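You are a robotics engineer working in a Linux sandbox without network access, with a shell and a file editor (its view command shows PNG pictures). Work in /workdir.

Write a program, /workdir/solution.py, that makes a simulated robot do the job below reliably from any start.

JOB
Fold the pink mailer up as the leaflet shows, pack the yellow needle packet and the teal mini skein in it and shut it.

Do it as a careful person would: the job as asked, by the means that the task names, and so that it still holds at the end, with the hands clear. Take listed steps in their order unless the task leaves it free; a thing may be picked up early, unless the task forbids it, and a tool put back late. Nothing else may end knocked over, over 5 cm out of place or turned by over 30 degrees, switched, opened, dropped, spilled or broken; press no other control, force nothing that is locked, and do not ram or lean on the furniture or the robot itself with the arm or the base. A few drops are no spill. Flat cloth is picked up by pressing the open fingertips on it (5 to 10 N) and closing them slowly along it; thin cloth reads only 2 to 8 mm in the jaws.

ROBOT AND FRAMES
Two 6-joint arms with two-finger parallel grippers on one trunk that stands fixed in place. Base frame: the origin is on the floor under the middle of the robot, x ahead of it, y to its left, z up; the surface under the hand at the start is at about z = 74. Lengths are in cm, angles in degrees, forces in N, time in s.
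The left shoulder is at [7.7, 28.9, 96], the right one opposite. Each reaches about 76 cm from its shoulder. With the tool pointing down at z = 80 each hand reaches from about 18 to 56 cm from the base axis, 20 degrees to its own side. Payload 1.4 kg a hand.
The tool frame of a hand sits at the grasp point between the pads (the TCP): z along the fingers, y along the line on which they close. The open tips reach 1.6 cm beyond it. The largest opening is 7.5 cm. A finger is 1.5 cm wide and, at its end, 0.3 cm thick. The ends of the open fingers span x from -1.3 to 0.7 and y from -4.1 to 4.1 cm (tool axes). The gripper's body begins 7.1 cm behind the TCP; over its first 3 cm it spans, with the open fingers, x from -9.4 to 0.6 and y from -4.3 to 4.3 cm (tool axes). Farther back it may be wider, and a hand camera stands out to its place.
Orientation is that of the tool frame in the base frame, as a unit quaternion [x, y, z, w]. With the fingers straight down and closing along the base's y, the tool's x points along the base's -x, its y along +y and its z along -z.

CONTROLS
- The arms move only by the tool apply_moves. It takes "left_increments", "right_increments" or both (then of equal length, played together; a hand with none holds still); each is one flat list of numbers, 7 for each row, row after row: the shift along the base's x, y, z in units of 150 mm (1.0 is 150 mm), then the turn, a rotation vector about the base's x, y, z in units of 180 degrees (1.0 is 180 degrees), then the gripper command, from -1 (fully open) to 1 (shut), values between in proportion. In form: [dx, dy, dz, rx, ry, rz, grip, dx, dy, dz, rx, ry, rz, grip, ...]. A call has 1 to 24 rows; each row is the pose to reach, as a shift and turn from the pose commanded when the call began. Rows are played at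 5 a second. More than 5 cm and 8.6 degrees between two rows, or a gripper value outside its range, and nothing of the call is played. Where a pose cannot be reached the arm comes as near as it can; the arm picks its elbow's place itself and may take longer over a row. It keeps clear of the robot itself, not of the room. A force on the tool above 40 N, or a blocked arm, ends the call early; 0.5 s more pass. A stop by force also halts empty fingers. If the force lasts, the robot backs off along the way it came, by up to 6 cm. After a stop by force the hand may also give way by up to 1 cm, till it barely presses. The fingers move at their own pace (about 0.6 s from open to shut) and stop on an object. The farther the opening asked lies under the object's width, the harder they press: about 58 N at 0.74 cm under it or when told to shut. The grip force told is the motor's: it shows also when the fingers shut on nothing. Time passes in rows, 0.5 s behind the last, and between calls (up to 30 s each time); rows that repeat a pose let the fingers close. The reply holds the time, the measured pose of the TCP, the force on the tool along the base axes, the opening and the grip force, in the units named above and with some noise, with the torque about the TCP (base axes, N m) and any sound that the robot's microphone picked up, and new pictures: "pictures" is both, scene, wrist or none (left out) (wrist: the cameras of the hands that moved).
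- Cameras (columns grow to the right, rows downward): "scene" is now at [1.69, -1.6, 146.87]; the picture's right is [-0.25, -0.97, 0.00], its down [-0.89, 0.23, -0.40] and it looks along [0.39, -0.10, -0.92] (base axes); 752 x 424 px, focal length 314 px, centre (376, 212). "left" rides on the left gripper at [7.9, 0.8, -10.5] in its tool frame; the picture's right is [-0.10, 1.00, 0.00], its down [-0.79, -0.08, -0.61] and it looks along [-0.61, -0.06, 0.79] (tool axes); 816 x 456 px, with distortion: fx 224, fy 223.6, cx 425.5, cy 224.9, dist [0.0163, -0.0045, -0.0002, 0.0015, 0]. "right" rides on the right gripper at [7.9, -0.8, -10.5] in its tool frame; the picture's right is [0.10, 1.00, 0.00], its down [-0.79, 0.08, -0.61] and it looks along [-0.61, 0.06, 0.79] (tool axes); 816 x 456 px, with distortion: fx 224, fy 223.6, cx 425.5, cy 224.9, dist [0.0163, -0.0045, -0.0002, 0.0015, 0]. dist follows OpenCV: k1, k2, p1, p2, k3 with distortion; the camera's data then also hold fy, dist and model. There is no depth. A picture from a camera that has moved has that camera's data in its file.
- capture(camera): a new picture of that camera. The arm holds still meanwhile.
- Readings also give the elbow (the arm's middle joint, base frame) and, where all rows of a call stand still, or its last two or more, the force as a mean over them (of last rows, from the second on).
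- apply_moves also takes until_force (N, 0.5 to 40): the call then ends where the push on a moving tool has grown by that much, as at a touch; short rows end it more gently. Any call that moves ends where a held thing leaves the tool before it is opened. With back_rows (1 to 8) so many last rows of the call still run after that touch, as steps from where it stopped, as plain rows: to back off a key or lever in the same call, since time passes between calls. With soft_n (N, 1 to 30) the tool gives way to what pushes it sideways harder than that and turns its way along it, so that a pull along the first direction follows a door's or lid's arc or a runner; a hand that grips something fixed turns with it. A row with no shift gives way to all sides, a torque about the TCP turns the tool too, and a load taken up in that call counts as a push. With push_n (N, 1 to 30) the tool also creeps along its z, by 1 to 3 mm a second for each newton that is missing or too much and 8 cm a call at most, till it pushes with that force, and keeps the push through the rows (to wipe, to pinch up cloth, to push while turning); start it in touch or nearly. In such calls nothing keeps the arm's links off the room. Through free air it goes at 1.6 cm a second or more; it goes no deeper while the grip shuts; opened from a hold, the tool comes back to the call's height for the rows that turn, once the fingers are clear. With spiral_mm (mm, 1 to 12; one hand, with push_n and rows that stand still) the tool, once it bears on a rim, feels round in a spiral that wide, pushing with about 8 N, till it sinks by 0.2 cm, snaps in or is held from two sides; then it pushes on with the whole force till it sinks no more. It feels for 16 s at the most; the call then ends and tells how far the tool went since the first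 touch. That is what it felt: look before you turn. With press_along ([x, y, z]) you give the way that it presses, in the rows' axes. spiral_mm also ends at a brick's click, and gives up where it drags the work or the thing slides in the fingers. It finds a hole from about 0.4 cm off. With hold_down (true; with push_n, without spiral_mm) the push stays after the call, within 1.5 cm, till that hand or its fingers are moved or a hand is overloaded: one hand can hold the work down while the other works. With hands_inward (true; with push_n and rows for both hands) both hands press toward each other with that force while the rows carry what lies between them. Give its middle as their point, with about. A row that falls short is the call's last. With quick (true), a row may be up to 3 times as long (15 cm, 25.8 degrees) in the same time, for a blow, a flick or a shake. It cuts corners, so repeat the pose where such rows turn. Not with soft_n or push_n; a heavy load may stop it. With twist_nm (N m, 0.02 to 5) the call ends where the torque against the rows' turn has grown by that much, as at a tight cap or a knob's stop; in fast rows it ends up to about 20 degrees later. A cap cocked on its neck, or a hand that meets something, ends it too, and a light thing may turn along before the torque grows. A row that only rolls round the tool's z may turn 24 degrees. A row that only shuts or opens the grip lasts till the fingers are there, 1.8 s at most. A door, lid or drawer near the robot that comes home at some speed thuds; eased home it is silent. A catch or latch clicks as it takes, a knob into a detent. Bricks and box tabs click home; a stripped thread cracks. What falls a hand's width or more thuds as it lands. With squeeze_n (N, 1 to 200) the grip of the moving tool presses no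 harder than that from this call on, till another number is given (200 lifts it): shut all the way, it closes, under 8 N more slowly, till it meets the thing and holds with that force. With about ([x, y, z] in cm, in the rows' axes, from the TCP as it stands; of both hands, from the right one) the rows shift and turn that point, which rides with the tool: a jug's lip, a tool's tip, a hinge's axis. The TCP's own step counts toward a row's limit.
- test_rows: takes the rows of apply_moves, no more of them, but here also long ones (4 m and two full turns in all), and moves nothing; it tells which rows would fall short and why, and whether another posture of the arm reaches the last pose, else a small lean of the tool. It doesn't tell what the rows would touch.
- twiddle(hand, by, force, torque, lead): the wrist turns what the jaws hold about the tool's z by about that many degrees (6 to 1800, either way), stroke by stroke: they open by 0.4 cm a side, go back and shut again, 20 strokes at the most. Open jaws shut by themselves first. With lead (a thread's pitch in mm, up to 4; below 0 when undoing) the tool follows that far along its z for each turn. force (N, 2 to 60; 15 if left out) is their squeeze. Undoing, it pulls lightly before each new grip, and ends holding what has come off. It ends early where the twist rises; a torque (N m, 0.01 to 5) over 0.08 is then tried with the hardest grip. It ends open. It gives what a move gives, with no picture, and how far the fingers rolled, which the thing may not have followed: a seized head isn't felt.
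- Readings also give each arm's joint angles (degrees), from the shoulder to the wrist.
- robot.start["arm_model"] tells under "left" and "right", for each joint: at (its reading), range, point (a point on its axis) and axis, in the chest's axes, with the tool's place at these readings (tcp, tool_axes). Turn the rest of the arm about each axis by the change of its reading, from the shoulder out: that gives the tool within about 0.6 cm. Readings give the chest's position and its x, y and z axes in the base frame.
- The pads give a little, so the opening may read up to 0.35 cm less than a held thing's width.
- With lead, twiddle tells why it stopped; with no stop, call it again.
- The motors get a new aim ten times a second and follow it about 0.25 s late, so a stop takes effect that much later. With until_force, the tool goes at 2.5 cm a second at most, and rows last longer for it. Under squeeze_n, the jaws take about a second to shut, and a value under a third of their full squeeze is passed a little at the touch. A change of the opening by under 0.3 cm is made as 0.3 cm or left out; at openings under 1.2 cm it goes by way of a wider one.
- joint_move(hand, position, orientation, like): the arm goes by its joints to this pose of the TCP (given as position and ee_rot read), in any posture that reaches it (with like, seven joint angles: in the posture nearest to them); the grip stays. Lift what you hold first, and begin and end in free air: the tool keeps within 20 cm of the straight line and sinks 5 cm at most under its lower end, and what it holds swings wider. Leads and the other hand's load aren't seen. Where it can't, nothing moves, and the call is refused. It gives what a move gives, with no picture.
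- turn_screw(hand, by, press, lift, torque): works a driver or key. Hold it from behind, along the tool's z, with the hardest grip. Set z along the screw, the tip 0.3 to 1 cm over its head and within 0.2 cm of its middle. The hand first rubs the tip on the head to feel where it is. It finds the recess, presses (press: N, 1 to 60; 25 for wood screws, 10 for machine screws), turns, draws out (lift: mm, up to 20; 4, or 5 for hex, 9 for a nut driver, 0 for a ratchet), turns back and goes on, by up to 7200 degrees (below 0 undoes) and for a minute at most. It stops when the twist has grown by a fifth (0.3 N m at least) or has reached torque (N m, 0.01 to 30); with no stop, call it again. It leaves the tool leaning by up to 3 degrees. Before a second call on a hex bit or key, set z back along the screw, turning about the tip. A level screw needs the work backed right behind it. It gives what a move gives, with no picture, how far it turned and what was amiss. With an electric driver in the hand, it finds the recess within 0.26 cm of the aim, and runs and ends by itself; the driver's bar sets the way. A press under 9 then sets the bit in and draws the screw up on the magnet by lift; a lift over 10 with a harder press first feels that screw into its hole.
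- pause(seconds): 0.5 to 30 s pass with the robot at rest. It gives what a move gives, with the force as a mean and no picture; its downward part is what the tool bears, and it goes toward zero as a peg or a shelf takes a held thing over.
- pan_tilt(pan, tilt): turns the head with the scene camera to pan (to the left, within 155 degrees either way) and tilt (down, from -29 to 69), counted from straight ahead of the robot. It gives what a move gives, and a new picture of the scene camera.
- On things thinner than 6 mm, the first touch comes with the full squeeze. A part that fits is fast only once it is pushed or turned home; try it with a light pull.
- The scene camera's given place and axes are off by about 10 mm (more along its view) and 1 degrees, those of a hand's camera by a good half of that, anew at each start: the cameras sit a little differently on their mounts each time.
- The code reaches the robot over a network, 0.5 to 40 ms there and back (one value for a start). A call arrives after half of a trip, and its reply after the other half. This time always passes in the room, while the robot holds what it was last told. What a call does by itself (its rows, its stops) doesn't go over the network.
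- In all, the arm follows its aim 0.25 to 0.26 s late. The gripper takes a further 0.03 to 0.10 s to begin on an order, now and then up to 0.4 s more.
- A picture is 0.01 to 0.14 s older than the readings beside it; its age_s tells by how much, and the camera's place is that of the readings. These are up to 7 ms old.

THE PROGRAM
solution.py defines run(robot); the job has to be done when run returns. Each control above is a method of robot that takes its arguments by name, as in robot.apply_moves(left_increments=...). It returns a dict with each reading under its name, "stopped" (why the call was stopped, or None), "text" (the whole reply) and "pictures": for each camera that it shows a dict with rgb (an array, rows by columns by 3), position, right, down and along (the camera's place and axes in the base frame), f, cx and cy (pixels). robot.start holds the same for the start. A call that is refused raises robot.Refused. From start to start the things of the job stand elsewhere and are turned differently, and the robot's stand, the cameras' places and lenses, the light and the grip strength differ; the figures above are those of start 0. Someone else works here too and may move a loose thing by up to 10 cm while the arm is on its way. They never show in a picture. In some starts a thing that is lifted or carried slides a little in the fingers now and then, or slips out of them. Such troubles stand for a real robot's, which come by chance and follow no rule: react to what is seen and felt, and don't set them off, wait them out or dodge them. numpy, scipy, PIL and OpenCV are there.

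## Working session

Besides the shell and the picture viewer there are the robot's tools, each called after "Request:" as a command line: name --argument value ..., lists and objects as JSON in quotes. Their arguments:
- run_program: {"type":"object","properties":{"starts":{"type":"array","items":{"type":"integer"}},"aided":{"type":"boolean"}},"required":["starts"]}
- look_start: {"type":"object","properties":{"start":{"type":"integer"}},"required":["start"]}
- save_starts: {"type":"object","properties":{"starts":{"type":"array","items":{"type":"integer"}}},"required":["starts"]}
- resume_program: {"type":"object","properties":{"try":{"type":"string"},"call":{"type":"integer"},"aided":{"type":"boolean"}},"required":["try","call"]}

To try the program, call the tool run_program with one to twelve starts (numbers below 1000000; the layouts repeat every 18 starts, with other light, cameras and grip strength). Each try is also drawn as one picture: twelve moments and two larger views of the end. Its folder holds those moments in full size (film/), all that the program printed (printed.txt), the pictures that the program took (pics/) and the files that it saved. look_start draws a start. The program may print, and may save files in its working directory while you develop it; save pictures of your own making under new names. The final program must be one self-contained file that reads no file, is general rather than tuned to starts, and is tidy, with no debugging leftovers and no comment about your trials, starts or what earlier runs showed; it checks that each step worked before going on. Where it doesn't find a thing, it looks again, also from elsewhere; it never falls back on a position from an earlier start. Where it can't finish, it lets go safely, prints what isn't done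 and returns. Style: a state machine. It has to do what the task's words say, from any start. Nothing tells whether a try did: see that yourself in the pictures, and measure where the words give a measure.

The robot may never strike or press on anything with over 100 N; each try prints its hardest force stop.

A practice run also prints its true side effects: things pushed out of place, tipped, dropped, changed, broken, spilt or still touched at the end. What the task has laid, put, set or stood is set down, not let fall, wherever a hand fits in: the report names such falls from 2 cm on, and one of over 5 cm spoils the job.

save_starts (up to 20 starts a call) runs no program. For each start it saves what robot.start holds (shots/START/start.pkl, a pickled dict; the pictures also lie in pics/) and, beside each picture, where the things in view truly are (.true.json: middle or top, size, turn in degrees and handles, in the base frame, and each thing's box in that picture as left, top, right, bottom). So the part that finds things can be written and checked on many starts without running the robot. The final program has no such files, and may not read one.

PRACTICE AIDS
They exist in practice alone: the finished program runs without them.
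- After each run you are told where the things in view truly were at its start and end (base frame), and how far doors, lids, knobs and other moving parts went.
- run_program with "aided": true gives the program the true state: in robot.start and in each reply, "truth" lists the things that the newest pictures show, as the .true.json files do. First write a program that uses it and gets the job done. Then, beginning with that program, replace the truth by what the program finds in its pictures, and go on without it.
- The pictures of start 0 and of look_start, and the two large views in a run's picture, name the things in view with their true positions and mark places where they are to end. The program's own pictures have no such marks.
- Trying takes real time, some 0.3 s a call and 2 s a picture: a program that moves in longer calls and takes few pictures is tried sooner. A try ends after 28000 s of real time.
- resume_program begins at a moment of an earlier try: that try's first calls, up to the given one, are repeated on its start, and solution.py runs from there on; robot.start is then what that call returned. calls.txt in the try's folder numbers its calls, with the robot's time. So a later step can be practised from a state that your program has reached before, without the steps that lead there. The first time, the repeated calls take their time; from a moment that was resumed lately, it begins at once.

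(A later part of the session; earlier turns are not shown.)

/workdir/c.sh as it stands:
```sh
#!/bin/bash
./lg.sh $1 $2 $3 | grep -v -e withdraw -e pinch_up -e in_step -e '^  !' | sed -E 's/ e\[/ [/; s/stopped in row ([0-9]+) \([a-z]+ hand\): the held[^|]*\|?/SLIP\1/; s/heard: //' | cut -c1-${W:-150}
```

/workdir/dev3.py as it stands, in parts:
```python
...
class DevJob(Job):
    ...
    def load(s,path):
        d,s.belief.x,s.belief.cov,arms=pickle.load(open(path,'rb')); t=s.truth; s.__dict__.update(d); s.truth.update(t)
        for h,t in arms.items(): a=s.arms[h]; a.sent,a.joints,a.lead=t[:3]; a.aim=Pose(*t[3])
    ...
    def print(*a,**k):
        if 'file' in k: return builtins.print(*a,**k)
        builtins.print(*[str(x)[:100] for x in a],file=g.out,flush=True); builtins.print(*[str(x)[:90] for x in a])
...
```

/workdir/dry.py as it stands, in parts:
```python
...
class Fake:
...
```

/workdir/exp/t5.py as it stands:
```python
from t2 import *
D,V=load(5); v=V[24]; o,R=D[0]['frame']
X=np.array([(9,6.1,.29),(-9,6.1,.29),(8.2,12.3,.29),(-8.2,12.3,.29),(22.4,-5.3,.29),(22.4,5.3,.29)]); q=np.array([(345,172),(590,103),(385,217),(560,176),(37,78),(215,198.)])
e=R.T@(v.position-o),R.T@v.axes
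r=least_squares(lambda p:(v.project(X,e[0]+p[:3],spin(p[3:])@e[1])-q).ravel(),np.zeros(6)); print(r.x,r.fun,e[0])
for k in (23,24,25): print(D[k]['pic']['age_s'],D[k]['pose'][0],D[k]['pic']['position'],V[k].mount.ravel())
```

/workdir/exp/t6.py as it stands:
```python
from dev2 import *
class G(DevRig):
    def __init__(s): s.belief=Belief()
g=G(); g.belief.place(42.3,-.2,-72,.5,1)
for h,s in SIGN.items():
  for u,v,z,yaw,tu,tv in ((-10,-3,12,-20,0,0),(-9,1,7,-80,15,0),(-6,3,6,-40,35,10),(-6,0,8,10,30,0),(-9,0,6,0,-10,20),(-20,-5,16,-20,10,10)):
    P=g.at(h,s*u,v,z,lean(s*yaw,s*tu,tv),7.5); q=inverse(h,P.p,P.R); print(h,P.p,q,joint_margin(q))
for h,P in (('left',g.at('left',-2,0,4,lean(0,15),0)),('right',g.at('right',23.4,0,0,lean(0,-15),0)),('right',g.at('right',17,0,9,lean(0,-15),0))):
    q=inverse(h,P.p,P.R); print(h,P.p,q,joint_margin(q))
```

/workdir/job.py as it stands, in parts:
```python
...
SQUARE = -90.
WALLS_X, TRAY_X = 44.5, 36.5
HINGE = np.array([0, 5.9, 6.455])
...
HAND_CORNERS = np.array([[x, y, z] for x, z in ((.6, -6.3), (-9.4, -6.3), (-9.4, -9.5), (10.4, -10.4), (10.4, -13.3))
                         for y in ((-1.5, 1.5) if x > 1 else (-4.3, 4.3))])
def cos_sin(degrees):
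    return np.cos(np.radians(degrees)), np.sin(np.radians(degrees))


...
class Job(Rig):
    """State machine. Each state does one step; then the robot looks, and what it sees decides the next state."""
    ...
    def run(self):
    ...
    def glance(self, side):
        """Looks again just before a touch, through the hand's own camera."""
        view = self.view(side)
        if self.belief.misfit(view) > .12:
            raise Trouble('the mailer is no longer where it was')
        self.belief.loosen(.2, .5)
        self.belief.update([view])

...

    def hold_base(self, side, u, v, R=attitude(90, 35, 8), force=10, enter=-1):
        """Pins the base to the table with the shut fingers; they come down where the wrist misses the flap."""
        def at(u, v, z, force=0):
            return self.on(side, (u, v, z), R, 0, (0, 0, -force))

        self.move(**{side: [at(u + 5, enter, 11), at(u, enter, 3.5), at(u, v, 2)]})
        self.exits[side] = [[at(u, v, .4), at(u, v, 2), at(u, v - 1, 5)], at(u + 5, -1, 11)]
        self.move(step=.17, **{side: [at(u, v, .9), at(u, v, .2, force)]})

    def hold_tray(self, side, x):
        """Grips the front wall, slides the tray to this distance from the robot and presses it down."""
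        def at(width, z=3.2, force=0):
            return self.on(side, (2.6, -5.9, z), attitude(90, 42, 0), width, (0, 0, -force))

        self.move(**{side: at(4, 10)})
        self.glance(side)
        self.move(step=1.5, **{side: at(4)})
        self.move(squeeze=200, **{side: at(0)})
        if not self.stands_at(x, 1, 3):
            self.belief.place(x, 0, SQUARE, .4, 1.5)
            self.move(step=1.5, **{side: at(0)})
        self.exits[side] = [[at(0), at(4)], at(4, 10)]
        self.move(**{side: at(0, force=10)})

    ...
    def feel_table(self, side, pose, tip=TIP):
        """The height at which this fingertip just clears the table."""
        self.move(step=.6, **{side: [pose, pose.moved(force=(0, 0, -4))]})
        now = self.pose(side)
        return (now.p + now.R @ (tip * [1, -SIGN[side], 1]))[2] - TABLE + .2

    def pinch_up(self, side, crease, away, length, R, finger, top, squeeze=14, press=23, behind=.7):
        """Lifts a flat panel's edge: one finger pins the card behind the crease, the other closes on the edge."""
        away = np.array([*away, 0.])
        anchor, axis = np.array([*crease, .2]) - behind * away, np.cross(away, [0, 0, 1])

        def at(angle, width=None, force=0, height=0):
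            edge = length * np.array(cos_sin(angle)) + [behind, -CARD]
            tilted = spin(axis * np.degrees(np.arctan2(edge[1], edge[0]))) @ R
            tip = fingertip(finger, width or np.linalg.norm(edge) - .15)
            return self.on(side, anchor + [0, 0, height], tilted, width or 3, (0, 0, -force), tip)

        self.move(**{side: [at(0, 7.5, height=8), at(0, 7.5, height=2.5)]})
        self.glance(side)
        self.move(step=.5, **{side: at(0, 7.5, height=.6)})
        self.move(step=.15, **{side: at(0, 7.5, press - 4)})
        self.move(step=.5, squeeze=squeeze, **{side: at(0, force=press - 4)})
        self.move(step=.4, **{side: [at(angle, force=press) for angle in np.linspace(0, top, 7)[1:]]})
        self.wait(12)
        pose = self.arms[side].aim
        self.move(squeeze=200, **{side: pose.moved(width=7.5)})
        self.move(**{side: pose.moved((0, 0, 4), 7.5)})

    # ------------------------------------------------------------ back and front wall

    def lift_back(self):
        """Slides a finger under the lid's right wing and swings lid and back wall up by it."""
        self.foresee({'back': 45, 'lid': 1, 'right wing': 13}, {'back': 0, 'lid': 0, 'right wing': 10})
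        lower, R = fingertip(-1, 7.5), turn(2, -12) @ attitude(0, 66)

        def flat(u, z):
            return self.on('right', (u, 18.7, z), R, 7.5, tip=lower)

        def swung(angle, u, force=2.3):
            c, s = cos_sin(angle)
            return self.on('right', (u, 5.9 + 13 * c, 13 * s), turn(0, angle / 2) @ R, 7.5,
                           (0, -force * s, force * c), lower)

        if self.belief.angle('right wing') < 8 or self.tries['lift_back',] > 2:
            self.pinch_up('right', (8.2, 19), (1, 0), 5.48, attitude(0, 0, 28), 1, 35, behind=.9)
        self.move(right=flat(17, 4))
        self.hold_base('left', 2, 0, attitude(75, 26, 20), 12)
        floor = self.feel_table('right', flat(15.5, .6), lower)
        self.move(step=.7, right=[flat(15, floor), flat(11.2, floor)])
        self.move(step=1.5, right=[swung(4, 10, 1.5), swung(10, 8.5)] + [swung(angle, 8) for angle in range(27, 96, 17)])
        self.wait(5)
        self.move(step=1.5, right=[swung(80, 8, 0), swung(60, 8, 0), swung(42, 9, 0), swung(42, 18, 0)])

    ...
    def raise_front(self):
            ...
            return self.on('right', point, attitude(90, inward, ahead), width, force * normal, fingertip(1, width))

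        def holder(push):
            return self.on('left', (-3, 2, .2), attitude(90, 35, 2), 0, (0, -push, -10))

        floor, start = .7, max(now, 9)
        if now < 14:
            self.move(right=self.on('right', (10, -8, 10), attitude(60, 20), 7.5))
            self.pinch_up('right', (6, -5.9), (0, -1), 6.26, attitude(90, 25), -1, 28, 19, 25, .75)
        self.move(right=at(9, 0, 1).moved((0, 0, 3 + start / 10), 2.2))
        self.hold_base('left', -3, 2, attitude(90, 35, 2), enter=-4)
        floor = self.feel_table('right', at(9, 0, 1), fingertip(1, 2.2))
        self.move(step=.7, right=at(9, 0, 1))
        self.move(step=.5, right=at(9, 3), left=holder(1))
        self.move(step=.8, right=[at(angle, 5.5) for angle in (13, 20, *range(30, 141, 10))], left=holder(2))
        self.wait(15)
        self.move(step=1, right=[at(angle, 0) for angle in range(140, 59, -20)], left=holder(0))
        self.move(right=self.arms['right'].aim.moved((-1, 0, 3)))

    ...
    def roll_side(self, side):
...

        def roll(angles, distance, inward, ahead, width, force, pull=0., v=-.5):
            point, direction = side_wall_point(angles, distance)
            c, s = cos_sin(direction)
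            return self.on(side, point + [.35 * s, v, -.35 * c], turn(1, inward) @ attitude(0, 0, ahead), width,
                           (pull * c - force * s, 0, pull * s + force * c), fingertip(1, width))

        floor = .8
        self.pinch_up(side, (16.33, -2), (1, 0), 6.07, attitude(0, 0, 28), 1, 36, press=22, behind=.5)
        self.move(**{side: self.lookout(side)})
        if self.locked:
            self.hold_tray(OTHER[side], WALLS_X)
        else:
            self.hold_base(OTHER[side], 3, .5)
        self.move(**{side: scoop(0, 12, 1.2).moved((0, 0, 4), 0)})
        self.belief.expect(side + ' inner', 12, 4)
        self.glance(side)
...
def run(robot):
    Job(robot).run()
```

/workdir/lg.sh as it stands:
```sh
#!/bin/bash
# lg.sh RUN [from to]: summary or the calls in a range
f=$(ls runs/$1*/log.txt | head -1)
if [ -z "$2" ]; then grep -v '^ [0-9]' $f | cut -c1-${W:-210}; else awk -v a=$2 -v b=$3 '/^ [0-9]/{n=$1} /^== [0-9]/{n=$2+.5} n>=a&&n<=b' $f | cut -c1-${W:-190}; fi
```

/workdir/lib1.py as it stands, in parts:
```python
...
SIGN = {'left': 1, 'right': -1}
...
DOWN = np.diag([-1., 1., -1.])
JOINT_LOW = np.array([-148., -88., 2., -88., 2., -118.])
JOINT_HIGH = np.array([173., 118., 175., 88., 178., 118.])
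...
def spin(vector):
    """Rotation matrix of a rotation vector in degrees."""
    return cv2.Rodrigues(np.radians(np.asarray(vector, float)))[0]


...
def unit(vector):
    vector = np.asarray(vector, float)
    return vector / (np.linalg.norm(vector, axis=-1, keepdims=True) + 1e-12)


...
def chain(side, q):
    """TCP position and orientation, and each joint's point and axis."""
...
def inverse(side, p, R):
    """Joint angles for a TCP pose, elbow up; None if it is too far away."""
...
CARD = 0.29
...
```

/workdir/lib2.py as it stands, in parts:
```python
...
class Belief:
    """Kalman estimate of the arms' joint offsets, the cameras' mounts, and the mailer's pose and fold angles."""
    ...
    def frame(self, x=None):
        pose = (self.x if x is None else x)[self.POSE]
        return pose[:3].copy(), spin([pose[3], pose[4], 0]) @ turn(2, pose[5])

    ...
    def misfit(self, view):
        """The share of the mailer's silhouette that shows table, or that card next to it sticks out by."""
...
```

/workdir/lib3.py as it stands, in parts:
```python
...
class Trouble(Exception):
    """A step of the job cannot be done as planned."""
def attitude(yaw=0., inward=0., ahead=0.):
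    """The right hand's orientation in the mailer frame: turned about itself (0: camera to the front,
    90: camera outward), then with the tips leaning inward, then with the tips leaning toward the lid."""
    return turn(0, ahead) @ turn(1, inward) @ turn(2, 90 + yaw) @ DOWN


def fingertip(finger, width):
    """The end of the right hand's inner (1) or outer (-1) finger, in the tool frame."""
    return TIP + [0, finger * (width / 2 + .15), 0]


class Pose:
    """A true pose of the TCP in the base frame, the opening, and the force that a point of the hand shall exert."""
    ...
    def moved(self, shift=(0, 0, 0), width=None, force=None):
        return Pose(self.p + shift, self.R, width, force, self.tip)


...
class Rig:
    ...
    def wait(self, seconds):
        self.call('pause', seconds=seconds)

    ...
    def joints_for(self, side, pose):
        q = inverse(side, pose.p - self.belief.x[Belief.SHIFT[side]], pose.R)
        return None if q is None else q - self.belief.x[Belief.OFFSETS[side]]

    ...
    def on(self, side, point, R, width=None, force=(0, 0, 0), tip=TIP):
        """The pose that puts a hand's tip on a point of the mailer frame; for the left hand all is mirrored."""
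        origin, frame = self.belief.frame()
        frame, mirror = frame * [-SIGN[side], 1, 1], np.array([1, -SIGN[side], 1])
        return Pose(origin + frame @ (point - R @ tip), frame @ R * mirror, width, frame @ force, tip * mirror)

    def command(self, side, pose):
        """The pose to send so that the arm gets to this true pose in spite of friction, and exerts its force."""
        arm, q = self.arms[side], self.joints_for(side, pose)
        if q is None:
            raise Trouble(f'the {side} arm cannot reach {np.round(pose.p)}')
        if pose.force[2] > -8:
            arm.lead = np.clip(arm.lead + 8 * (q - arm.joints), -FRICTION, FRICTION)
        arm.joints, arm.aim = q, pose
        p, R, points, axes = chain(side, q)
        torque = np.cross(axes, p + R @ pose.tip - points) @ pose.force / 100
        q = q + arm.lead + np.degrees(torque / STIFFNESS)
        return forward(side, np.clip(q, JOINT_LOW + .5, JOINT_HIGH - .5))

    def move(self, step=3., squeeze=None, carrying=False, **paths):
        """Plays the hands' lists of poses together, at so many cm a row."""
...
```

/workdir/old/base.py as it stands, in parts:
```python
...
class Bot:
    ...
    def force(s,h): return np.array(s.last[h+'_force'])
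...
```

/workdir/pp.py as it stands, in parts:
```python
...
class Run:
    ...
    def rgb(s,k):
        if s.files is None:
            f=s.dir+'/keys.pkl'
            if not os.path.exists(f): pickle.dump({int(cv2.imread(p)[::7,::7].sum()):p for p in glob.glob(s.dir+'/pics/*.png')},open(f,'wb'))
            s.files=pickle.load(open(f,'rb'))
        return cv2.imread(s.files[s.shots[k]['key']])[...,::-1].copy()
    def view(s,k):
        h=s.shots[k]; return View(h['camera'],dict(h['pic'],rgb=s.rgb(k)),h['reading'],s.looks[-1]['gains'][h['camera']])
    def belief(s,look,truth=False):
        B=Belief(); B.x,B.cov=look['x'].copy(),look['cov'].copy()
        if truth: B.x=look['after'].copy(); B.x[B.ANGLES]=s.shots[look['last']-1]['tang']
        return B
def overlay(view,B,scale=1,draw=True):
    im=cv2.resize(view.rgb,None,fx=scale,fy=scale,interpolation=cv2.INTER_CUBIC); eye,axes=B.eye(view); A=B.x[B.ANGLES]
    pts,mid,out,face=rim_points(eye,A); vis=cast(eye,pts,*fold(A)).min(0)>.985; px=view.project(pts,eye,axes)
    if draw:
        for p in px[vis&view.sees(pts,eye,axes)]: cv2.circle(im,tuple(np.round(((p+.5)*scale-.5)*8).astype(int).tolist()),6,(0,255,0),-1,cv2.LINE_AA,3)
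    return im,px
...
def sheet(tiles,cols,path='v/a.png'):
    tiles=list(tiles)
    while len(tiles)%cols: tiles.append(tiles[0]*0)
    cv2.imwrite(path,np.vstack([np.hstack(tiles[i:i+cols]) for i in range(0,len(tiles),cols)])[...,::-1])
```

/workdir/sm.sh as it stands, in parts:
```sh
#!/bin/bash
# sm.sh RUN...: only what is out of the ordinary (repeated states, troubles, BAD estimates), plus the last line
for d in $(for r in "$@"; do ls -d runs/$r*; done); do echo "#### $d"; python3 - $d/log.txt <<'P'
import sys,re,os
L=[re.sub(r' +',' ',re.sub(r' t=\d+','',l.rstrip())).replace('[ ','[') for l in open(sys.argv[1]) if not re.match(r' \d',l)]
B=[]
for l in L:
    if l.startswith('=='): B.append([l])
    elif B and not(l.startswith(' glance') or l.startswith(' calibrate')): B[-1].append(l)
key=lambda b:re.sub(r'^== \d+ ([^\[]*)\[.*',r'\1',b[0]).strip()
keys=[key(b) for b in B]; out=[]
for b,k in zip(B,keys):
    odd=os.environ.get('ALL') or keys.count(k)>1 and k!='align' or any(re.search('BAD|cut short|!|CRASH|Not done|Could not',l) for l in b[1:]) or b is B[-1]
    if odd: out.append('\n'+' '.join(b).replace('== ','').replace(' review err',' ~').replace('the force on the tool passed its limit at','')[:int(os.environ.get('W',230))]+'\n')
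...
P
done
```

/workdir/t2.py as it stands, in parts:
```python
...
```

```bash
cd /workdir && python3 - <<'E'
import re
s=open('job.py').read()
old=s[s.index("    def hold_base("):s.index("    def hold_tray(")]
new='''    def bear_down(self, side, pose, force):
        """Presses on what lies at about this pose, and goes up or down until the force read is the one wanted."""
        height = 0.
        for _ in range(3):
            self.move(step=.17, **{side: pose.moved((0, 0, height), force=(0, 0, -force))})
            excess = self.reading[side + '_force'][2] - force
            if abs(excess) < 3:
                break
            height += np.clip(excess / 30, -.3, .3)
        return self.arms[side].aim.p[2] - pose.p[2]

    def hold_base(self, side, u, v, R=attitude(90, 35, 8), enter=-1):
        """Pins the base to the table with the shut fingers; they come down where the wrist misses the flap."""
        def at(u, v, z):
            return self.on(side, (u, v, z), R, 0)

        self.move(**{side: [at(u + 5, enter, 11), at(u, enter, 3.5), at(u, v, 2)]})
        self.exits[side] = [[at(u, v, .8), at(u, v, 2), at(u, v - 1, 5)], at(u + 5, -1, 11)]
        self.move(step=.3, **{side: at(u, v, .7)})
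        self.bear_down(side, at(u, v, .45), 16)

'''
s=s.replace(old,new)
old=s[s.index("    def pinch_up("):s.index("    # ------------------------------------------------------------ back and front wall")]
new='''    def load_on_other_finger(self, side):
        """How much of the downward push goes through the finger that is not meant to bear it."""
        R, tip = self.pose(side).R, self.arms[side].aim.tip
        moment = 100 * np.array(self.reading[side + '_wrist_torque']) - np.cross(R @ tip, self.reading[side + '_force'])
        lever = np.cross(R[:, 1] * -2 * tip[1], [0, 0, 1])
        return moment @ lever / (lever @ lever)

    def pinch_up(self, side, crease, away, length, R, finger, top, squeeze=14, press=24, behind=.7):
        """Lifts a flat panel's edge: one finger pins the card behind the crease, the other closes on the edge."""
        away = np.array([*away, 0.])
        anchor, axis = np.array([*crease, .4]) - behind * away, np.cross(away, [0, 0, 1])

        def at(angle, width=None, force=0, height=0):
            edge = length * np.array(cos_sin(angle)) + [behind, -CARD]
            tilted = spin(axis * np.degrees(np.arctan2(edge[1], edge[0]))) @ R
            tip = fingertip(finger, width or np.linalg.norm(edge) - .15)
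            return self.on(side, anchor + [0, 0, height], tilted, width or 3, (0, 0, -force), tip)

        self.move(**{side: [at(0, 7.5, height=8), at(0, 7.5, height=2.3)]})
        self.glance(side)
        self.move(step=.5, **{side: at(.5, 7.5, height=.3)})
        for start in (.5, 1.5, 2.5):
            anchor[2] += self.bear_down(side, at(start, 7.5), press)
            if self.load_on_other_finger(side) < 4:
                break
        self.move(step=.5, squeeze=squeeze, **{side: at(start, force=press)})
        self.move(step=.4, **{side: [at(angle, force=press + 2) for angle in np.linspace(start, top, 7)[1:]]})
        self.wait(12)
        pose = self.arms[side].aim
        self.move(squeeze=200, **{side: pose.moved((0, 0, .2), 7.5)})
        self.move(**{side: pose.moved((0, 0, 4), 7.5)})

'''
s=s.replace(old,new)
s=s.replace("attitude(75, 26, 20), 12)","attitude(75, 26, 20))")
s=s.replace("-1, 28, 19, 25, .75)","-1, 28, 19, 26, .75)").replace("1, 36, press=22, behind=.5)","1, 36, behind=.5)")
s=s.replace("""            return self.on('left', (-3, 2, .2), attitude(90, 35, 2), 0, (0, -push, -10))
""","""            return pinned.moved(force=pinned.force - push * self.belief.frame()[1][:, 1])
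""").replace("""        floor = self.feel_table('right', at(9, 0, 1), fingertip(1, 2.2))
""","""        pinned, floor = self.arms['left'].aim, self.feel_table('right', at(9, 0, 1), fingertip(1, 2.2))
""")
open('job.py','w').write(s)
E
W=260 ./sm.sh 073_start8; ./c.sh 073_start8 160 200 | cut -c1-140; grep offsets runs/073_start8/log.txt
```

```text
#### runs/073_start8
0:expl 9:cali 55:parks 71:searp 82:parkp 98:alig 111:alig 124:lift 150:set_ 167:rais 
197 fold_ears right [45.7 0.7 -88. ] front=83 back=77 flap=-1 RBE=1 RW=16 LBE=-1 fold_ears right was cut short: the right arm cannot reach [55. -19. 79.]  ~[0.1 -0.9 -0.4]
209 fold_ears right [45.7 0.6 -88. ] front=83 back=77 flap=-1 RBE=1 RW=16 LBE=-1 fold_ears right was cut short: the right arm cannot reach [55. -19. 79.]  ~[0. -1. -0.4]
221 fold_ears right [45.8 0.6 -88. ] front=83 back=77 flap=-1 RBE=1 RW=16 LBE=-1 fold_ears right was cut short: the right arm cannot reach [55. -19. 79.]  ~[0.1 -0.9 -0.4]
end 233 [45.8 0.5 -88. ] base=0 front=83 back=77 lid=0 flap=-1 RFE=-1 RBE=1 RO=0 RT=1 RI=0 RW=16 LFE=-1 LBE=-1 LO=0 LT=0 LI=0 LW=0 cpu=13
 160 set_back:19 R[12.4 7. 3.3] [0.2 0.6 -0.3] f[1 -2 0] w0.2 [46.5 1.1 -88. ] t5 back=82 RFE=1 RBE=1 RO=1 RT=1 
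 161 set_back:20 R[23.9 1.8 12.9] [-0.1 -0.2 -0.1] f[1 1 0] w4.0 [45.4 1. -89. ] 
 review err[ 0. -0.9 -0.5] 
== 167 raise_front [ 45.4   1.  -89. ] front=1 back=82 flap=-1 RFE=1 RBE=1 RT=1 RW=16 LBE=-1 t=253
 168 raise_front:19 R[10. -8. 10.1] [-0. -0. 0.1] f[0 -2 0] w7.5 
 glance err[-0.1 -0.8 -0.5] 
 179 raise_front:21 R[6.1 -13.5 4.2] [0.1 -0.6 -0.4] f[1 0 0] w2.2 
 180 hold_base:5 L[2.9 2.3 2.1] [-0.1 0.3 0.1] f[-2 -1 0] w0.0 
 181 hold_base:7 L[2.7 1.7 0.3] [-0.3 -0.3 0.1] f[-4 -2 17] w0.0 [45.4 1. -90. ] 
 182 feel_table:2 R[6.3 -13.3 0.3] [0.3 -0.4 -0.4] f[0 -1 2] w2.2 
 183 raise_front:24 R[6.2 -13.1 0.4] [0.2 -0.3 -0.2] f[2 -1 1] w2.2 
 184 raise_front:25 L[2.7 1.7 0.2] [-0.3 -0.3 0. ] f[-5 -1 21] w0.0 R[5.9 -11.6 0.8] e[-0.1 0.3 0.3] f[1 -2 1] w2.2 front=11 
 185 raise_front:26 L[2.9 1.8 0.2] [-0.1 -0.2 0. ] f[-3 1 18] w0.0 R[6.4 -2.2 4.6] e[0.4 -0.1 0.9] f[1 -3 3] w1.4 [45.6 0.7 -88. ] front=130
 186 raise_front:26 L[2.9 1.8 0.2] [-0.1 -0.2 0. ] f[-3 0 18] w0.0 R[6.2 -1.7 4. ] e[0.2 0.5 0.4] f[3 -6 7] w1.4 front=138 RFE=-5 LFE=-6 
 187 raise_front:27 RFE=-8 LFE=-8 
 188 raise_front:28 L[3. 2. 0.3] [-0. -0. 0.1] f[-3 -2 17] w0.0 R[5.9 -8.8 4.8] e[-0.1 0.1 0.1] f[1 0 1] w2.2 front=83 RFE=-1 LFE=-1 
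 189 raise_front:29 R[5.8 -9.8 7.9] [-0.2 0.1 0.1] f[-1 0 -1] w2.2 
 review err[-0. -0.9 -0.4] 
== 197 fold_ears right [ 45.7   0.7 -88. ] front=83 back=77 flap=-1 RBE=1 RW=16 LBE=-1 t=337
 198 hold_base:5 L[-2. 0.4 2.1] [-0. -0.1 0.1] f[-1 -1 0] w0.0 
 199 hold_base:7 L[-2.1 0.1 0.2] [-0.1 -0.4 0. ] f[-4 -3 23] w0.0 
fold_ears right was cut short: the right arm cannot reach [ 55. -19.  79.]
 200 back_off:6 R[18.8 -6. 16.7] [-1.3 0.7 -5. ] f[0 0 -1] w7.5 
  offsets [ 1.1  0.5  0.3  1.5  2.7 -1.4 -0.3 -0.   0.5 -7.5  0.1  1.4] flat 32.5 near 23.0
```

```bash
cd /workdir && cat dry.py | cut -c1-220; grep -h offsets runs/06[4-9]*/log.txt runs/07[0-3]*/log.txt | sort -u | cut -c1-120
```

```text
# dry run with an ideal robot: reach, keep-out, crashes
import pickle,json,glob,sys
from job import *
np.set_printoptions(precision=1,suppress=True,linewidth=200)
class Fake:
    class Refused(Exception): pass
    def __init__(s,st):
        s.start=st; s.r={k:v for k,v in st.items() if k.startswith(('left','right'))}; s.r.update(text='',stopped=None); s.n=0; s.rows=0
    def apply_moves(s,**a):
        s.n+=1
        for h in SIGN:
            if h+'_increments' in a:
                rows=np.reshape(a[h+'_increments'],(-1,7)); p,R=read_pose(s.r,h); assert len(rows)<=24
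                s.r[h+'_position']=p+15*rows[-1,:3]; s.r[h+'_ee_rot']=Rot.from_matrix(spin(180*rows[-1,3:6])@R).as_quat(); s.r[h+'_grip_width']=max(2.3,(1-rows[-1,6])*3.75)
        s.rows+=len(rows)
        return dict(s.r,text='click click')
    def pause(s,**a): s.n+=1; return dict(s.r)
    pan_tilt=pause
class Dry(Job):
    def view(s,c): return None
    def glance(s,side): pass
    def explore(s):
        s.move_aside(); s.table=(PLAN_X>s.edge)&(PLAN_X<75)&(abs(PLAN_Y)<55); s.near_edge=s.edge; s.flat_x=s.fx; s.belief.place(*s.T['mailer'],1,1)
    def calibrate(s):
        for n in ('learn_finger_ends','update','aim_camera'): setattr(s.belief,n,lambda *a:None)
        s.belief.fit=lambda *a:(s.belief.x,s.belief.cov,0); Job.calibrate(s); s.items={n:np.array(s.T[n]) for n in ITEMS}
    def review(s):
        for k,v in s.outcomes[0].items():
            if not(k.endswith('wing') and s.belief.angle(k)>80): s.belief.expect(k,v,1)
    def miss(s,side): return np.zeros(3)
    def take(s,name,grasp):
        import job; p=s.items[name].copy(); job.find_item=lambda *a:p.copy(); s.belief.camera=lambda v:(0,0); return Job.take(s,name,grasp)
    def pack(s,name): Job.pack(s,name); s.items[name]=np.r_[s.belief.frame()[0][0],3 if name=='skein' else -3,0]
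    def command(s,side,pose):
        q=s.joints_for(side,pose); c=pose.p+HAND_CORNERS@pose.R.T; low=c[c[:,2]<87]
        d=s.stat; 
        if q is not None:
            m=np.r_[q-JOINT_LOW,JOINT_HIGH-q]; d['margin']=min(d['margin'],(round(m.min()),side[0],int(m.argmin()))); d['elbow']=min(d['elbow'],round(q[2]))
        if len(low): d['x']=min(d['x'],round(low[:,0].min(),1))
        d['z']=min(d['z'],round(c[:,2].min()-TABLE,1))
        return super().command(side,pose)
    def step(s,state):
        s.stat=dict(margin=(99,),elbow=999,x=99,z=99); n,r=s.robot.n,s.robot.rows; super().step(state); d=s.stat
        if s.verbose or d['margin'][0]<2 or d['elbow']<30 or d['x']<17.5: print('  ',*state,s.robot.n-n,'calls',s.robot.rows-r,'rows',*[f'{k}={v}' for k,v in d.items()])
        s.seq.append(state[0]+(' '+state[1] if state[0]=='park' else ''))
for n in map(int,sys.argv[1:] if __name__=="__main__" else []):
    st=pickle.load(open(f'shots/{n}/start.pkl','rb')); g=Dry(Fake(st)); g.T={}; g.seq=[]; g.verbose=len(sys.argv)==2
    for f in glob.glob(f'shots/{n}/pics/*.true.json'):
        tr=json.load(open(f)); tr=tr if isinstance(tr,list) else tr.get('things',tr)
        for t in tr:
            for k in ('skein','packet','mailer'):
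                if t['name'].endswith(k): g.T[k]=[*t['centre'][:2],t['yaw'] if k!='mailer' else wrap(t['yaw']+90)-90]
    g.edge={10:29,16:29,5:22,6:22,8:22,12:22,13:22,15:22}.get(n,18.5); g.fx=float(np.clip(max({1:62,4:62,14:62,0:65}.get(n,70)-32,g.edge+5),30.5,34))
    print('start',n,g.T); g.run(); print('  ',g.seq[2:g.seq.index('lift_back')] if 'lift_back' in g.seq else g.seq)
  offsets [ 0.3 -0.   0.2 -4.1  2.8 -2.2  0.1  0.3  0.5 -2.4 -0.4 -3.6] flat 30.5 near 18.0
  offsets [ 0.4 -0.   0.2 -4.2  2.8 -2.2  0.1  0.3  0.4 -2.3 -0.4 -3.6] flat 30.5 near 18.0
  offsets [ 0.5 -0.   0.3 -4.3  2.8 -2.2  0.   0.3  0.3 -2.1 -0.5 -3.6] flat 30.5 near 18.0
  offsets [ 1.1  0.5  0.3  1.5  2.7 -1.4 -0.3 -0.   0.5 -7.5  0.1  1.4] flat 32.5 near 23.0
  offsets [ 1.9  0.8  0.1 -0.3  2.   5.8  0.1  0.4  0.3 -1.1  0.3  0.2] flat 32.5 near 18.5
  offsets [-0.1  0.   0.4 -2.3  0.6 -0.1 -0.4  0.4  0.6  3.4 -1.6  1.8] flat 32.5 near 21.5
  offsets [-0.1  0.   0.5  0.3  0.5 -2.6  0.  -0.   0.4 -2.6 -0.1  5.2] flat 30.5 near 19.5
  offsets [-0.1  0.1  0.2  0.7  1.3  1.6  0.5  0.2  0.5 -1.7  1.6 -2.3] flat 33.0 near 28.0
  offsets [-0.2  0.1  0.5  0.1  0.5 -2.5  0.2  0.   0.6 -2.8 -0.1  5.2] flat 30.5 near 19.5
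  offsets [-0.3  0.   0.4  0.3  0.5 -2.6  0.2  0.1  0.5 -2.7 -0.1  5.1] flat 30.5 near 19.5
  offsets [-0.4  0.3  0.2 -1.3 -1.1 -1.7 -0.3 -0.3  0.6  0.2 -0.5  4.6] flat 33.0 near 21.5
  offsets [-0.7  1.2  0.   0.2 -1.9  0.7  0.1  0.3 -0.1  0.2  0.5  0.1] flat 32.5 near 17.5
  offsets [-0.8  0.3  0.2  3.7 -1.4 -7.9  0.6  0.4  0.2  1.4  1.2  5.9] flat 32.5 near 19.0
  offsets [-0.8  1.2  0.2 -0.  -1.8  0.5 -0.   0.3  0.1  0.1  0.5  0.1] flat 32.5 near 17.5
  offsets [-0.8 -0.   0.5 -0.  -1.3 -2.3  0.1 -1.6  1.3 -3.7 -1.8  1.6] flat 34.0 near 19.0
  offsets [-0.9  0.   0.5 -0.  -1.3 -2.4  0.1 -1.8  1.3 -3.6 -1.8  1.6] flat 32.5 near 19.0
  offsets [-0.9 -0.   0.5 -0.  -1.4 -2.3  0.  -2.3  1.4 -2.8 -1.8  1.2] flat 32.5 near 19.0
  offsets [-1.   1.   0.1  0.3 -1.8  0.6  0.4  0.1 -0.1  0.3  0.5  0.1] flat 34.0 near 17.5
```

```bash
cd /workdir && cat > dry2.py <<'E'
# worst-case reach per state with wrist offsets: dry2.py [mailer x offset]
import sys,io,contextlib,collections
import job
from dry import *
W=collections.defaultdict(lambda:dict(elbow=(999,),margin=(99,),x=99))
dx=float(sys.argv[1]) if len(sys.argv)>1 else 1.2
class D2(Dry):
    def command(s,side,pose):
        q=s.joints_for(side,pose); d=W[s.cur]; f=sys._getframe(2); tag=f'{side[0]}:{f.f_code.co_name}:{f.f_lineno-f.f_code.co_firstlineno}'
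        if f.f_code.co_name=='move': f=f.f_back; tag=f'{side[0]}:{f.f_code.co_name}:{f.f_lineno-f.f_code.co_firstlineno}'
        c=pose.p+HAND_CORNERS@pose.R.T; low=c[c[:,2]<87]
        if len(low): d['x']=min(d['x'],round(low[:,0].min(),1))
        if q is None: d['elbow']=min(d['elbow'],(-1,tag)); s.arms[side].aim=pose; return s.arms[side].sent
        m=np.r_[q-JOINT_LOW,JOINT_HIGH-q]; d['margin']=min(d['margin'],(round(m.min()),int(m.argmin()),tag)); d['elbow']=min(d['elbow'],(round(q[2]),tag))
        return Job.command(s,side,pose)
    def step(s,state):
        s.cur=' '.join(map(str,state)); Job.step(s,state)
        if state[0] in('set_back','shift','bend_flap','bend_wing','align'): s.belief.x[Belief.POSE][0]+=dx*(state[0]!='align' or .5)
for off in ((8,0,0),(-8,0,0),(0,5,7),(0,-5,-7),(0,5,-7),(0,-5,7)):
    st=pickle.load(open('shots/0/start.pkl','rb')); g=D2(Fake(st)); g.T=dict(mailer=[38,3,-100],skein=[37,38,0],packet=[37,-38,0]); g.edge=18.5; g.fx=33.
    for side,sg in SIGN.items():
        p,_,points,axes=chain(side,inverse(side,np.array([35,10*sg,85.]),DOWN)); o=np.r_[0,0,0,off]
        g.belief.x[Belief.OFFSETS[side]]=o; g.belief.x[Belief.SHIFT[side]]=-np.radians(np.cross(axes,p-points)).T@o
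    with contextlib.redirect_stdout(io.StringIO()): g.run()
for k,d in W.items(): print(k,*[f'{a}={b}' for a,b in d.items()])
E
sed -i 's/    def miss(s,side): return np.zeros(3)/    def miss(s,side): return np.zeros(3)\n    def load_on_other_finger(s,side): return 0\n    def bear_down(s,side,pose,force): s.move(**{side:pose.moved(force=(0,0,-force))}); return 0/' dry.py; python3 dry2.py 1.2
```

```text
explore elbow=(82, 'l:move_aside:1') margin=(-5, 9, 'r:move_aside:1') x=99
calibrate elbow=(70, 'r:calibrate:10') margin=(12, 9, 'r:calibrate:10') x=30.3
align elbow=(91, 'l:align:24') margin=(36, 9, 'r:align:24') x=20.2
lift_back elbow=(31, 'r:pinch_up:23') margin=(5, 3, 'r:lift_back:19') x=21.9
set_back elbow=(40, 'r:set_back:20') margin=(0, 9, 'r:set_back:10') x=32.3
raise_front elbow=(60, 'l:hold_base:5') margin=(13, 9, 'r:pinch_up:23') x=22.8
fold_ears right elbow=(38, 'r:fold_ears:18') margin=(16, 9, 'r:fold_ears:18') x=31.3
fold_ears left elbow=(38, 'l:fold_ears:18') margin=(16, 9, 'l:fold_ears:18') x=31.3
square_up elbow=(85, 'l:square_up:14') margin=(34, 9, 'l:withdraw:5') x=24.1
roll_side right elbow=(67, 'r:feel_table:2') margin=(21, 9, 'r:roll_side:25') x=27.6
roll_side left elbow=(72, 'l:feel_table:2') margin=(24, 9, 'l:feel_table:2') x=27.4
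bend_flap elbow=(80, 'r:bend_flap:11') margin=(-7, 3, 'r:bend_flap:15') x=26.3
bend_wing right elbow=(83, 'r:bend_wing:14') margin=(4, 5, 'r:bend_wing:20') x=26.3
bend_wing left elbow=(83, 'l:bend_wing:14') margin=(4, 5, 'l:bend_wing:20') x=26.3
pack skein elbow=(101, 'l:pack:16') margin=(20, 8, 'l:pack:16') x=19.6
pack packet elbow=(101, 'r:pack:16') margin=(20, 8, 'r:pack:16') x=19.6
shut elbow=(-1, 'r:shut:17') margin=(-2, 9, 'r:shut:17') x=28.1
```

```bash
cd /workdir && cat t6.py | cut -c1-200 | head -12; python3 - <<'E'
from job import *
import pickle,glob
np.set_printoptions(precision=1,suppress=True,linewidth=200)
for r in sorted(glob.glob('runs/073*'))+['runs/069_start1','runs/069_start3']:
    f=sorted(glob.glob(r+'/ck*.pkl'),key=lambda f:int(f.split('ck')[1][:-4]))[-1]
    d,x,cov,arms=pickle.load(open(f,'rb')); o=[]
    for side,sg in SIGN.items():
        p,_,points,axes=chain(side,inverse(side,np.array([35,10*sg,85.]),DOWN))
        o.append((x[Belief.OFFSETS[side]],x[Belief.SHIFT[side]],-np.radians(np.cross(axes,p-points)).T@x[Belief.OFFSETS[side]]))
    print(r[5:],*o[0],'|',*o[1])
E
```

```text
import sys,glob,pickle
from dry import Fake
from dev3 import *
import dev3,os
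def loadck(name):
    r,n=name.split('/'); st=pickle.load(open('shots/0/start.pkl','rb')); os.makedirs('/tmp/w',exist_ok=True); p=glob.glob(f'/workdir/runs/{r}*/ck{n}.pkl')[0]; os.chdir('/tmp/w'); g=DevJob(Fake(st)); g
073_start10 [-0.4 -0.1  0.5  1.   1.2  1.6] [ 0.5 -0.4 -0. ] [ 0.3 -0.7  0.1] | [ 0.4 -0.1  1.  -2.   1.5 -2.2] [0.1 0.2 0.4] [-0.3  0.2  0.5]
073_start4 [-0.4  0.   0.6  0.3  0.4 -2.6] [ 0.4 -0.7  0.1] [ 0.2 -0.7  0.2] | [ 0.1 -0.   0.9 -2.9 -0.2  5.1] [-0.4 -0.9  0.5] [-0.5 -0.9  0.5]
073_start5 [-0.2  0.1  0.4 -2.3  0.5  0. ] [-0.7  0.2  0.2] [-0.7  0.1  0.4] | [-0.6  0.4  0.7  3.3 -1.6  1.9] [1.8 0.1 0. ] [1.6 0.7 0.2]
073_start7 [-1.   0.   0.4  3.9 -1.9 -8. ] [ 2.  -0.7 -0.3] [ 1.6 -1.6 -0.2] | [0.4 0.2 0.8 1.1 1.2 5.9] [ 1.4 -0.6  0.2] [0.8 0.1 0.3]
073_start8 [ 1.2  0.4  0.4  1.5  2.5 -1.3] [ 1.1 -0.9  0.1] [ 0.8 -0.6  0.3] | [-0.6 -0.3  1.  -7.8  0.1  1.5] [-2.9 -0.8  0.5] [-2.6 -1.2  0.7]
073_start9 [ 1.9  0.8  0.3 -0.8  2.2  6.6] [0.4 1.2 0.5] [0.4 0.9 0.7] | [-0.4  0.3  0.5 -1.   0.1  0.3] [0.1 0.1 0.4] [-0.3  0.2  0.4]
069_start1 [ 0.3  0.1  0.4 -4.4  2.8 -2.2] [-2.  -0.7  0.3] [-1.7  0.1  0.6] | [-0.2  0.3  0.6 -2.3 -0.7 -3.7] [-0.6  0.   0.3] [-0.4 -0.1  0.5]
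069_start3 [-0.9  0.   0.6  0.1 -1.5 -2.4] [ 0.4 -0.5  0.1] [ 0.3 -0.5  0.2] | [-0.4 -0.3  0.4 -4.3 -1.8  1.5] [-1.2 -0.6  0.2] [-1.2 -1.2  0.2]
```

```bash
cd /workdir && python3 - <<'E'
s=open('lib3.py').read()
old=s[s.index("    def command(self"):s.index("        if pose.force[2] > -8:")]
new='''    def joints_near(self, side, pose):
        """Joint angles for the pose, leant about its tip as little as it takes to keep the elbow bent."""
        axis = unit(np.cross(pose.p - [6, 30 * SIGN[side], 0], [0, 0, 1]))
        for lean in np.arange(0, 16, .5):
            R = spin(lean * axis) @ pose.R
            q = self.joints_for(side, Pose(pose.p + (pose.R - R) @ pose.tip, R))
            if q is not None and q[2] > 32:
                return q
        raise Trouble(f'the {side} arm cannot reach {np.round(pose.p)}')

    def command(self, side, pose):
        """The pose to send so that the arm gets to this true pose in spite of friction, and exerts its force."""
        arm, q = self.arms[side], self.joints_near(side, pose)
'''
s=s.replace(old,new); open('lib3.py','w').write(s)
E
sed -i 's/^WALLS_X, TRAY_X = 44.5, 36.5/WALLS_X, TRAY_X = 44., 36.5/' job.py; W=330 ./sm.sh 073_start9
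```

```text
#### runs/073_start9
0:expl 9:cali 
55 park skein [40.9 14.4 -106. ]  park skein was cut short: the skein is no longer where it was  ~[0.2 0.2 -0. ] skein[-1.8 0.7 -53. ]
66 park skein [40.9 14.4 -106. ]  park skein was cut short: the skein is no longer where it was  ~[0.2 0.2 -0. ] skein[-1.9 1.5 -82. ]
77:parkp 93:alig 106:alig 119:alig 
132 lift_back [32.7 0. -92. ]   BAD ~[0.3 0.1 0.4] RW=25/16 skein[-1.9 1.5 -82. ]
158 set_back [32.9 -0.3 -92. ] back=49 flap=-5 RW=16  BAD glance err[0.2 -0. 0.4] lid=4/1 RW=25/16  ~[0.3 0.1 -0.1] RW=21/16
175:rais 205:foldr 227:foldl 249:squa 
261 roll_side right [46.6 0.2 -83. ] front=80 back=92 flap=-1 RFE=84 RBE=84 RW=16 LFE=69 LBE=84 roll_side right was cut short: stopped in row 2 (right hand):  40 N (the readings are from  ~[0.3 0. -0.3] RFE=87/84 LFE=84/69
277 roll_side right [46.6 1. -82. ] front=80 back=82 flap=-1 RFE=84 RBE=83 RW=16 LFE=69 LBE=84  BAD glance err[0.1 0.1 0. ] front=62/80 RT=1/-1 LFE=84/69  ~[0.3 -0.1 0.1] LFE=83/69
338 shift 44.5 [47.3 0.9 -80. ] front=88 back=87 lid=-2 RW=16 LFE=69 LBE=84  BAD glance err[0.3 -0.1 0.2] front=80/88 LFE=83/69  ~[-0.4 -0.1 -2.8] LFE=83/69
353 roll_side left [44.8 0.6 -87. ] front=91 back=88 lid=-1 RW=16 LFE=69 LBE=84  BAD glance err[-0.3 -0.1 -2.9] front=81/91 LFE=83/69  BAD glance err[-0.5 -0.3 -2.5] front=81/91 LFE=82/75 roll_side left was cut short: the mailer is no longer where it was  ~[0.3 -0.1 0. ] LFE=82/75 LT=5/-1 LI=4/13
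382 roll_side left [43.8 0.7 -89. ] front=90 back=88 RW=16 LFE=75 LBE=84 LT=-1 LI=13  BAD glance err[0.3 -0.2 -0. ] front=81/90 LFE=82/75 LT=6/-1 LI=4/13  BAD glance err[0.1 -0.3 0.1] front=81/90 LFE=82/78 LI=4/26 roll_side left was cut short: the mailer is no longer where it was  ~[0.2 -0.1 -0.2] LFE=81/78 LT=16/-0 LI=4/26
411 roll_side left [43.5 1.1 -89. ] front=90 back=89 RW=16 LFE=78 LBE=84 LI=26  BAD glance err[0.2 -0.2 -0.2] front=81/90 LFE=81/78 LT=16/-0 LI=4/26 roll_side left was cut short: stopped in row 4 (left hand):  40 N (the readings are from Could not draw back: stopped in row 1 (left hand):  40 N (the readings are from  BAD ~[0.2 -
end 427 [43.6 1.6 -90. ] base=0 front=90 back=89 lid=-0 flap=-1 RFE=90 RBE=90 RO=90 RT=89 RI=90 RW=16 LFE=78 LBE=84 LO=-0 LT=0 LI=27 LW=0 cpu=19
```

```bash
cd /workdir && cat pp.py | cut -c1-260; cat t5.py | cut -c1-260
```

```text
# helpers for offline work on a run's data.pkl
import pickle,glob,json,os
from job import *
np.set_printoptions(precision=1,suppress=True,linewidth=200)
class Run:
    def __init__(s,name):
        s.dir=glob.glob(f'runs/{name}*')[0]; s.__dict__.update(pickle.load(open(s.dir+'/data.pkl','rb'))); s.files=None
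    def rgb(s,k):
        if s.files is None:
            f=s.dir+'/keys.pkl'
            if not os.path.exists(f): pickle.dump({int(cv2.imread(p)[::7,::7].sum()):p for p in glob.glob(s.dir+'/pics/*.png')},open(f,'wb'))
            s.files=pickle.load(open(f,'rb'))
        return cv2.imread(s.files[s.shots[k]['key']])[...,::-1].copy()
    def view(s,k):
        h=s.shots[k]; return View(h['camera'],dict(h['pic'],rgb=s.rgb(k)),h['reading'],s.looks[-1]['gains'][h['camera']])
    def belief(s,look,truth=False):
        B=Belief(); B.x,B.cov=look['x'].copy(),look['cov'].copy()
        if truth: B.x=look['after'].copy(); B.x[B.ANGLES]=s.shots[look['last']-1]['tang']
        return B
def overlay(view,B,scale=1,draw=True):
    im=cv2.resize(view.rgb,None,fx=scale,fy=scale,interpolation=cv2.INTER_CUBIC); eye,axes=B.eye(view); A=B.x[B.ANGLES]
    pts,mid,out,face=rim_points(eye,A); vis=cast(eye,pts,*fold(A)).min(0)>.985; px=view.project(pts,eye,axes)
    if draw:
        for p in px[vis&view.sees(pts,eye,axes)]: cv2.circle(im,tuple(np.round(((p+.5)*scale-.5)*8).astype(int).tolist()),6,(0,255,0),-1,cv2.LINE_AA,3)
    return im,px
def crop(view,B,size=460,draw=True,pad=10):
    _,px=overlay(view,B); lo=np.maximum(px.min(0)-pad,0); hi=np.minimum(px.max(0)+pad,view.rgb.shape[1::-1]); sc=size/max(hi-lo)
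    im=overlay(view,B,sc,draw)[0]; a,b=(lo*sc).astype(int),(hi*sc).astype(int); im=im[a[1]:b[1],a[0]:b[0]][:size,:size]
    out=np.zeros((size,size,3),'u1'); out[:im.shape[0],:im.shape[1]]=im; return out
def sheet(tiles,cols,path='v/a.png'):
    tiles=list(tiles)
    while len(tiles)%cols: tiles.append(tiles[0]*0)
    cv2.imwrite(path,np.vstack([np.hstack(tiles[i:i+cols]) for i in range(0,len(tiles),cols)])[...,::-1])
# replays the reviews of runs offline, chaining own angle estimates
import sys,time; from pp import *; from dev3 import AB
for name in sys.argv[1:]:
  for d in sorted(glob.glob(f'runs/{name}*')):
    r=Run(d[5:]); print(d); errs=[]
    for j,L in enumerate(r.looks):
        if L['kind']!='review' or L['state'][0] in('explore','calibrate','park','search','align'): continue
        views=[r.view(k) for k in range(L['first'],L['last'])][:3]; B=r.belief(L); t=time.time()
        B.unsettle(1.5); B.choose(views,L['outcomes']); h=r.shots[L['first']+2]; T=h['tang']; e=(B.x[B.ANGLES]-T)*h.get('fresh',1)
        v=np.sort(B.values)[::-1]
        print(' ',*L['state'],'m%.0f'%(v[0]-v[1]) if len(v)>1 else '',' '.join(f'{AB[n]}={B.angle(n):.0f}/{T[i]:.0f}' for n,i in PANEL.items() if abs(e[i])>=2 and B.spread(n)>.1),end=';')
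    print()
```

```bash
cd /workdir && cat > /tmp/a.py <<'E'
from pp import *
r=Run('073_start9')
for j,L in enumerate(r.looks):
    if L['state'][0] in('roll_side','shift'): print(j,L['kind'],L['first'],r.shots[L['first']]['n'],end=' | ')
ks=[k for k,h in enumerate(r.shots) if 55<=h['n']<=70]; print([(k,r.shots[k]['camera'],r.shots[k]['tag']) for k in ks])
a=r.rgb(ks[0]); b=r.rgb([k for k in ks if r.shots[k]['camera']=='scene'][0])
t=[cv2.resize(a,(612,342)),cv2.resize(b,(612,342))]
for n in (280,373):
    j=min((j for j,L in enumerate(r.looks) if L['kind']=='glance'),key=lambda j:abs(r.shots[r.looks[j]['first']]['n']-n)); L=r.looks[j]; B=r.belief(L); B.x=L['after']
    v=r.view(L['first']); print(n,r.shots[L['first']]['n'],B.misfit(v)); t.append(cv2.resize(overlay(v,B)[0],(612,342)))
sheet(t,2)
E
PYTHONPATH=. python3 /tmp/a.py
```

```text
Traceback (most recent call last):
  File "/tmp/a.py", line 1, in <module>
    from pp import *
  File "/workdir/pp.py", line 3, in <module>
    from job import *
  File "/workdir/job.py", line 1, in <module>
    from lib3 import *
  File "/workdir/lib3.py", line 1, in <module>
    from lib2 import *
  File "/workdir/lib2.py", line 1, in <module>
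    from lib1 import *
  File "/workdir/lib1.py", line 5, in <module>
    import cv2
ModuleNotFoundError: No module named 'cv2'
```

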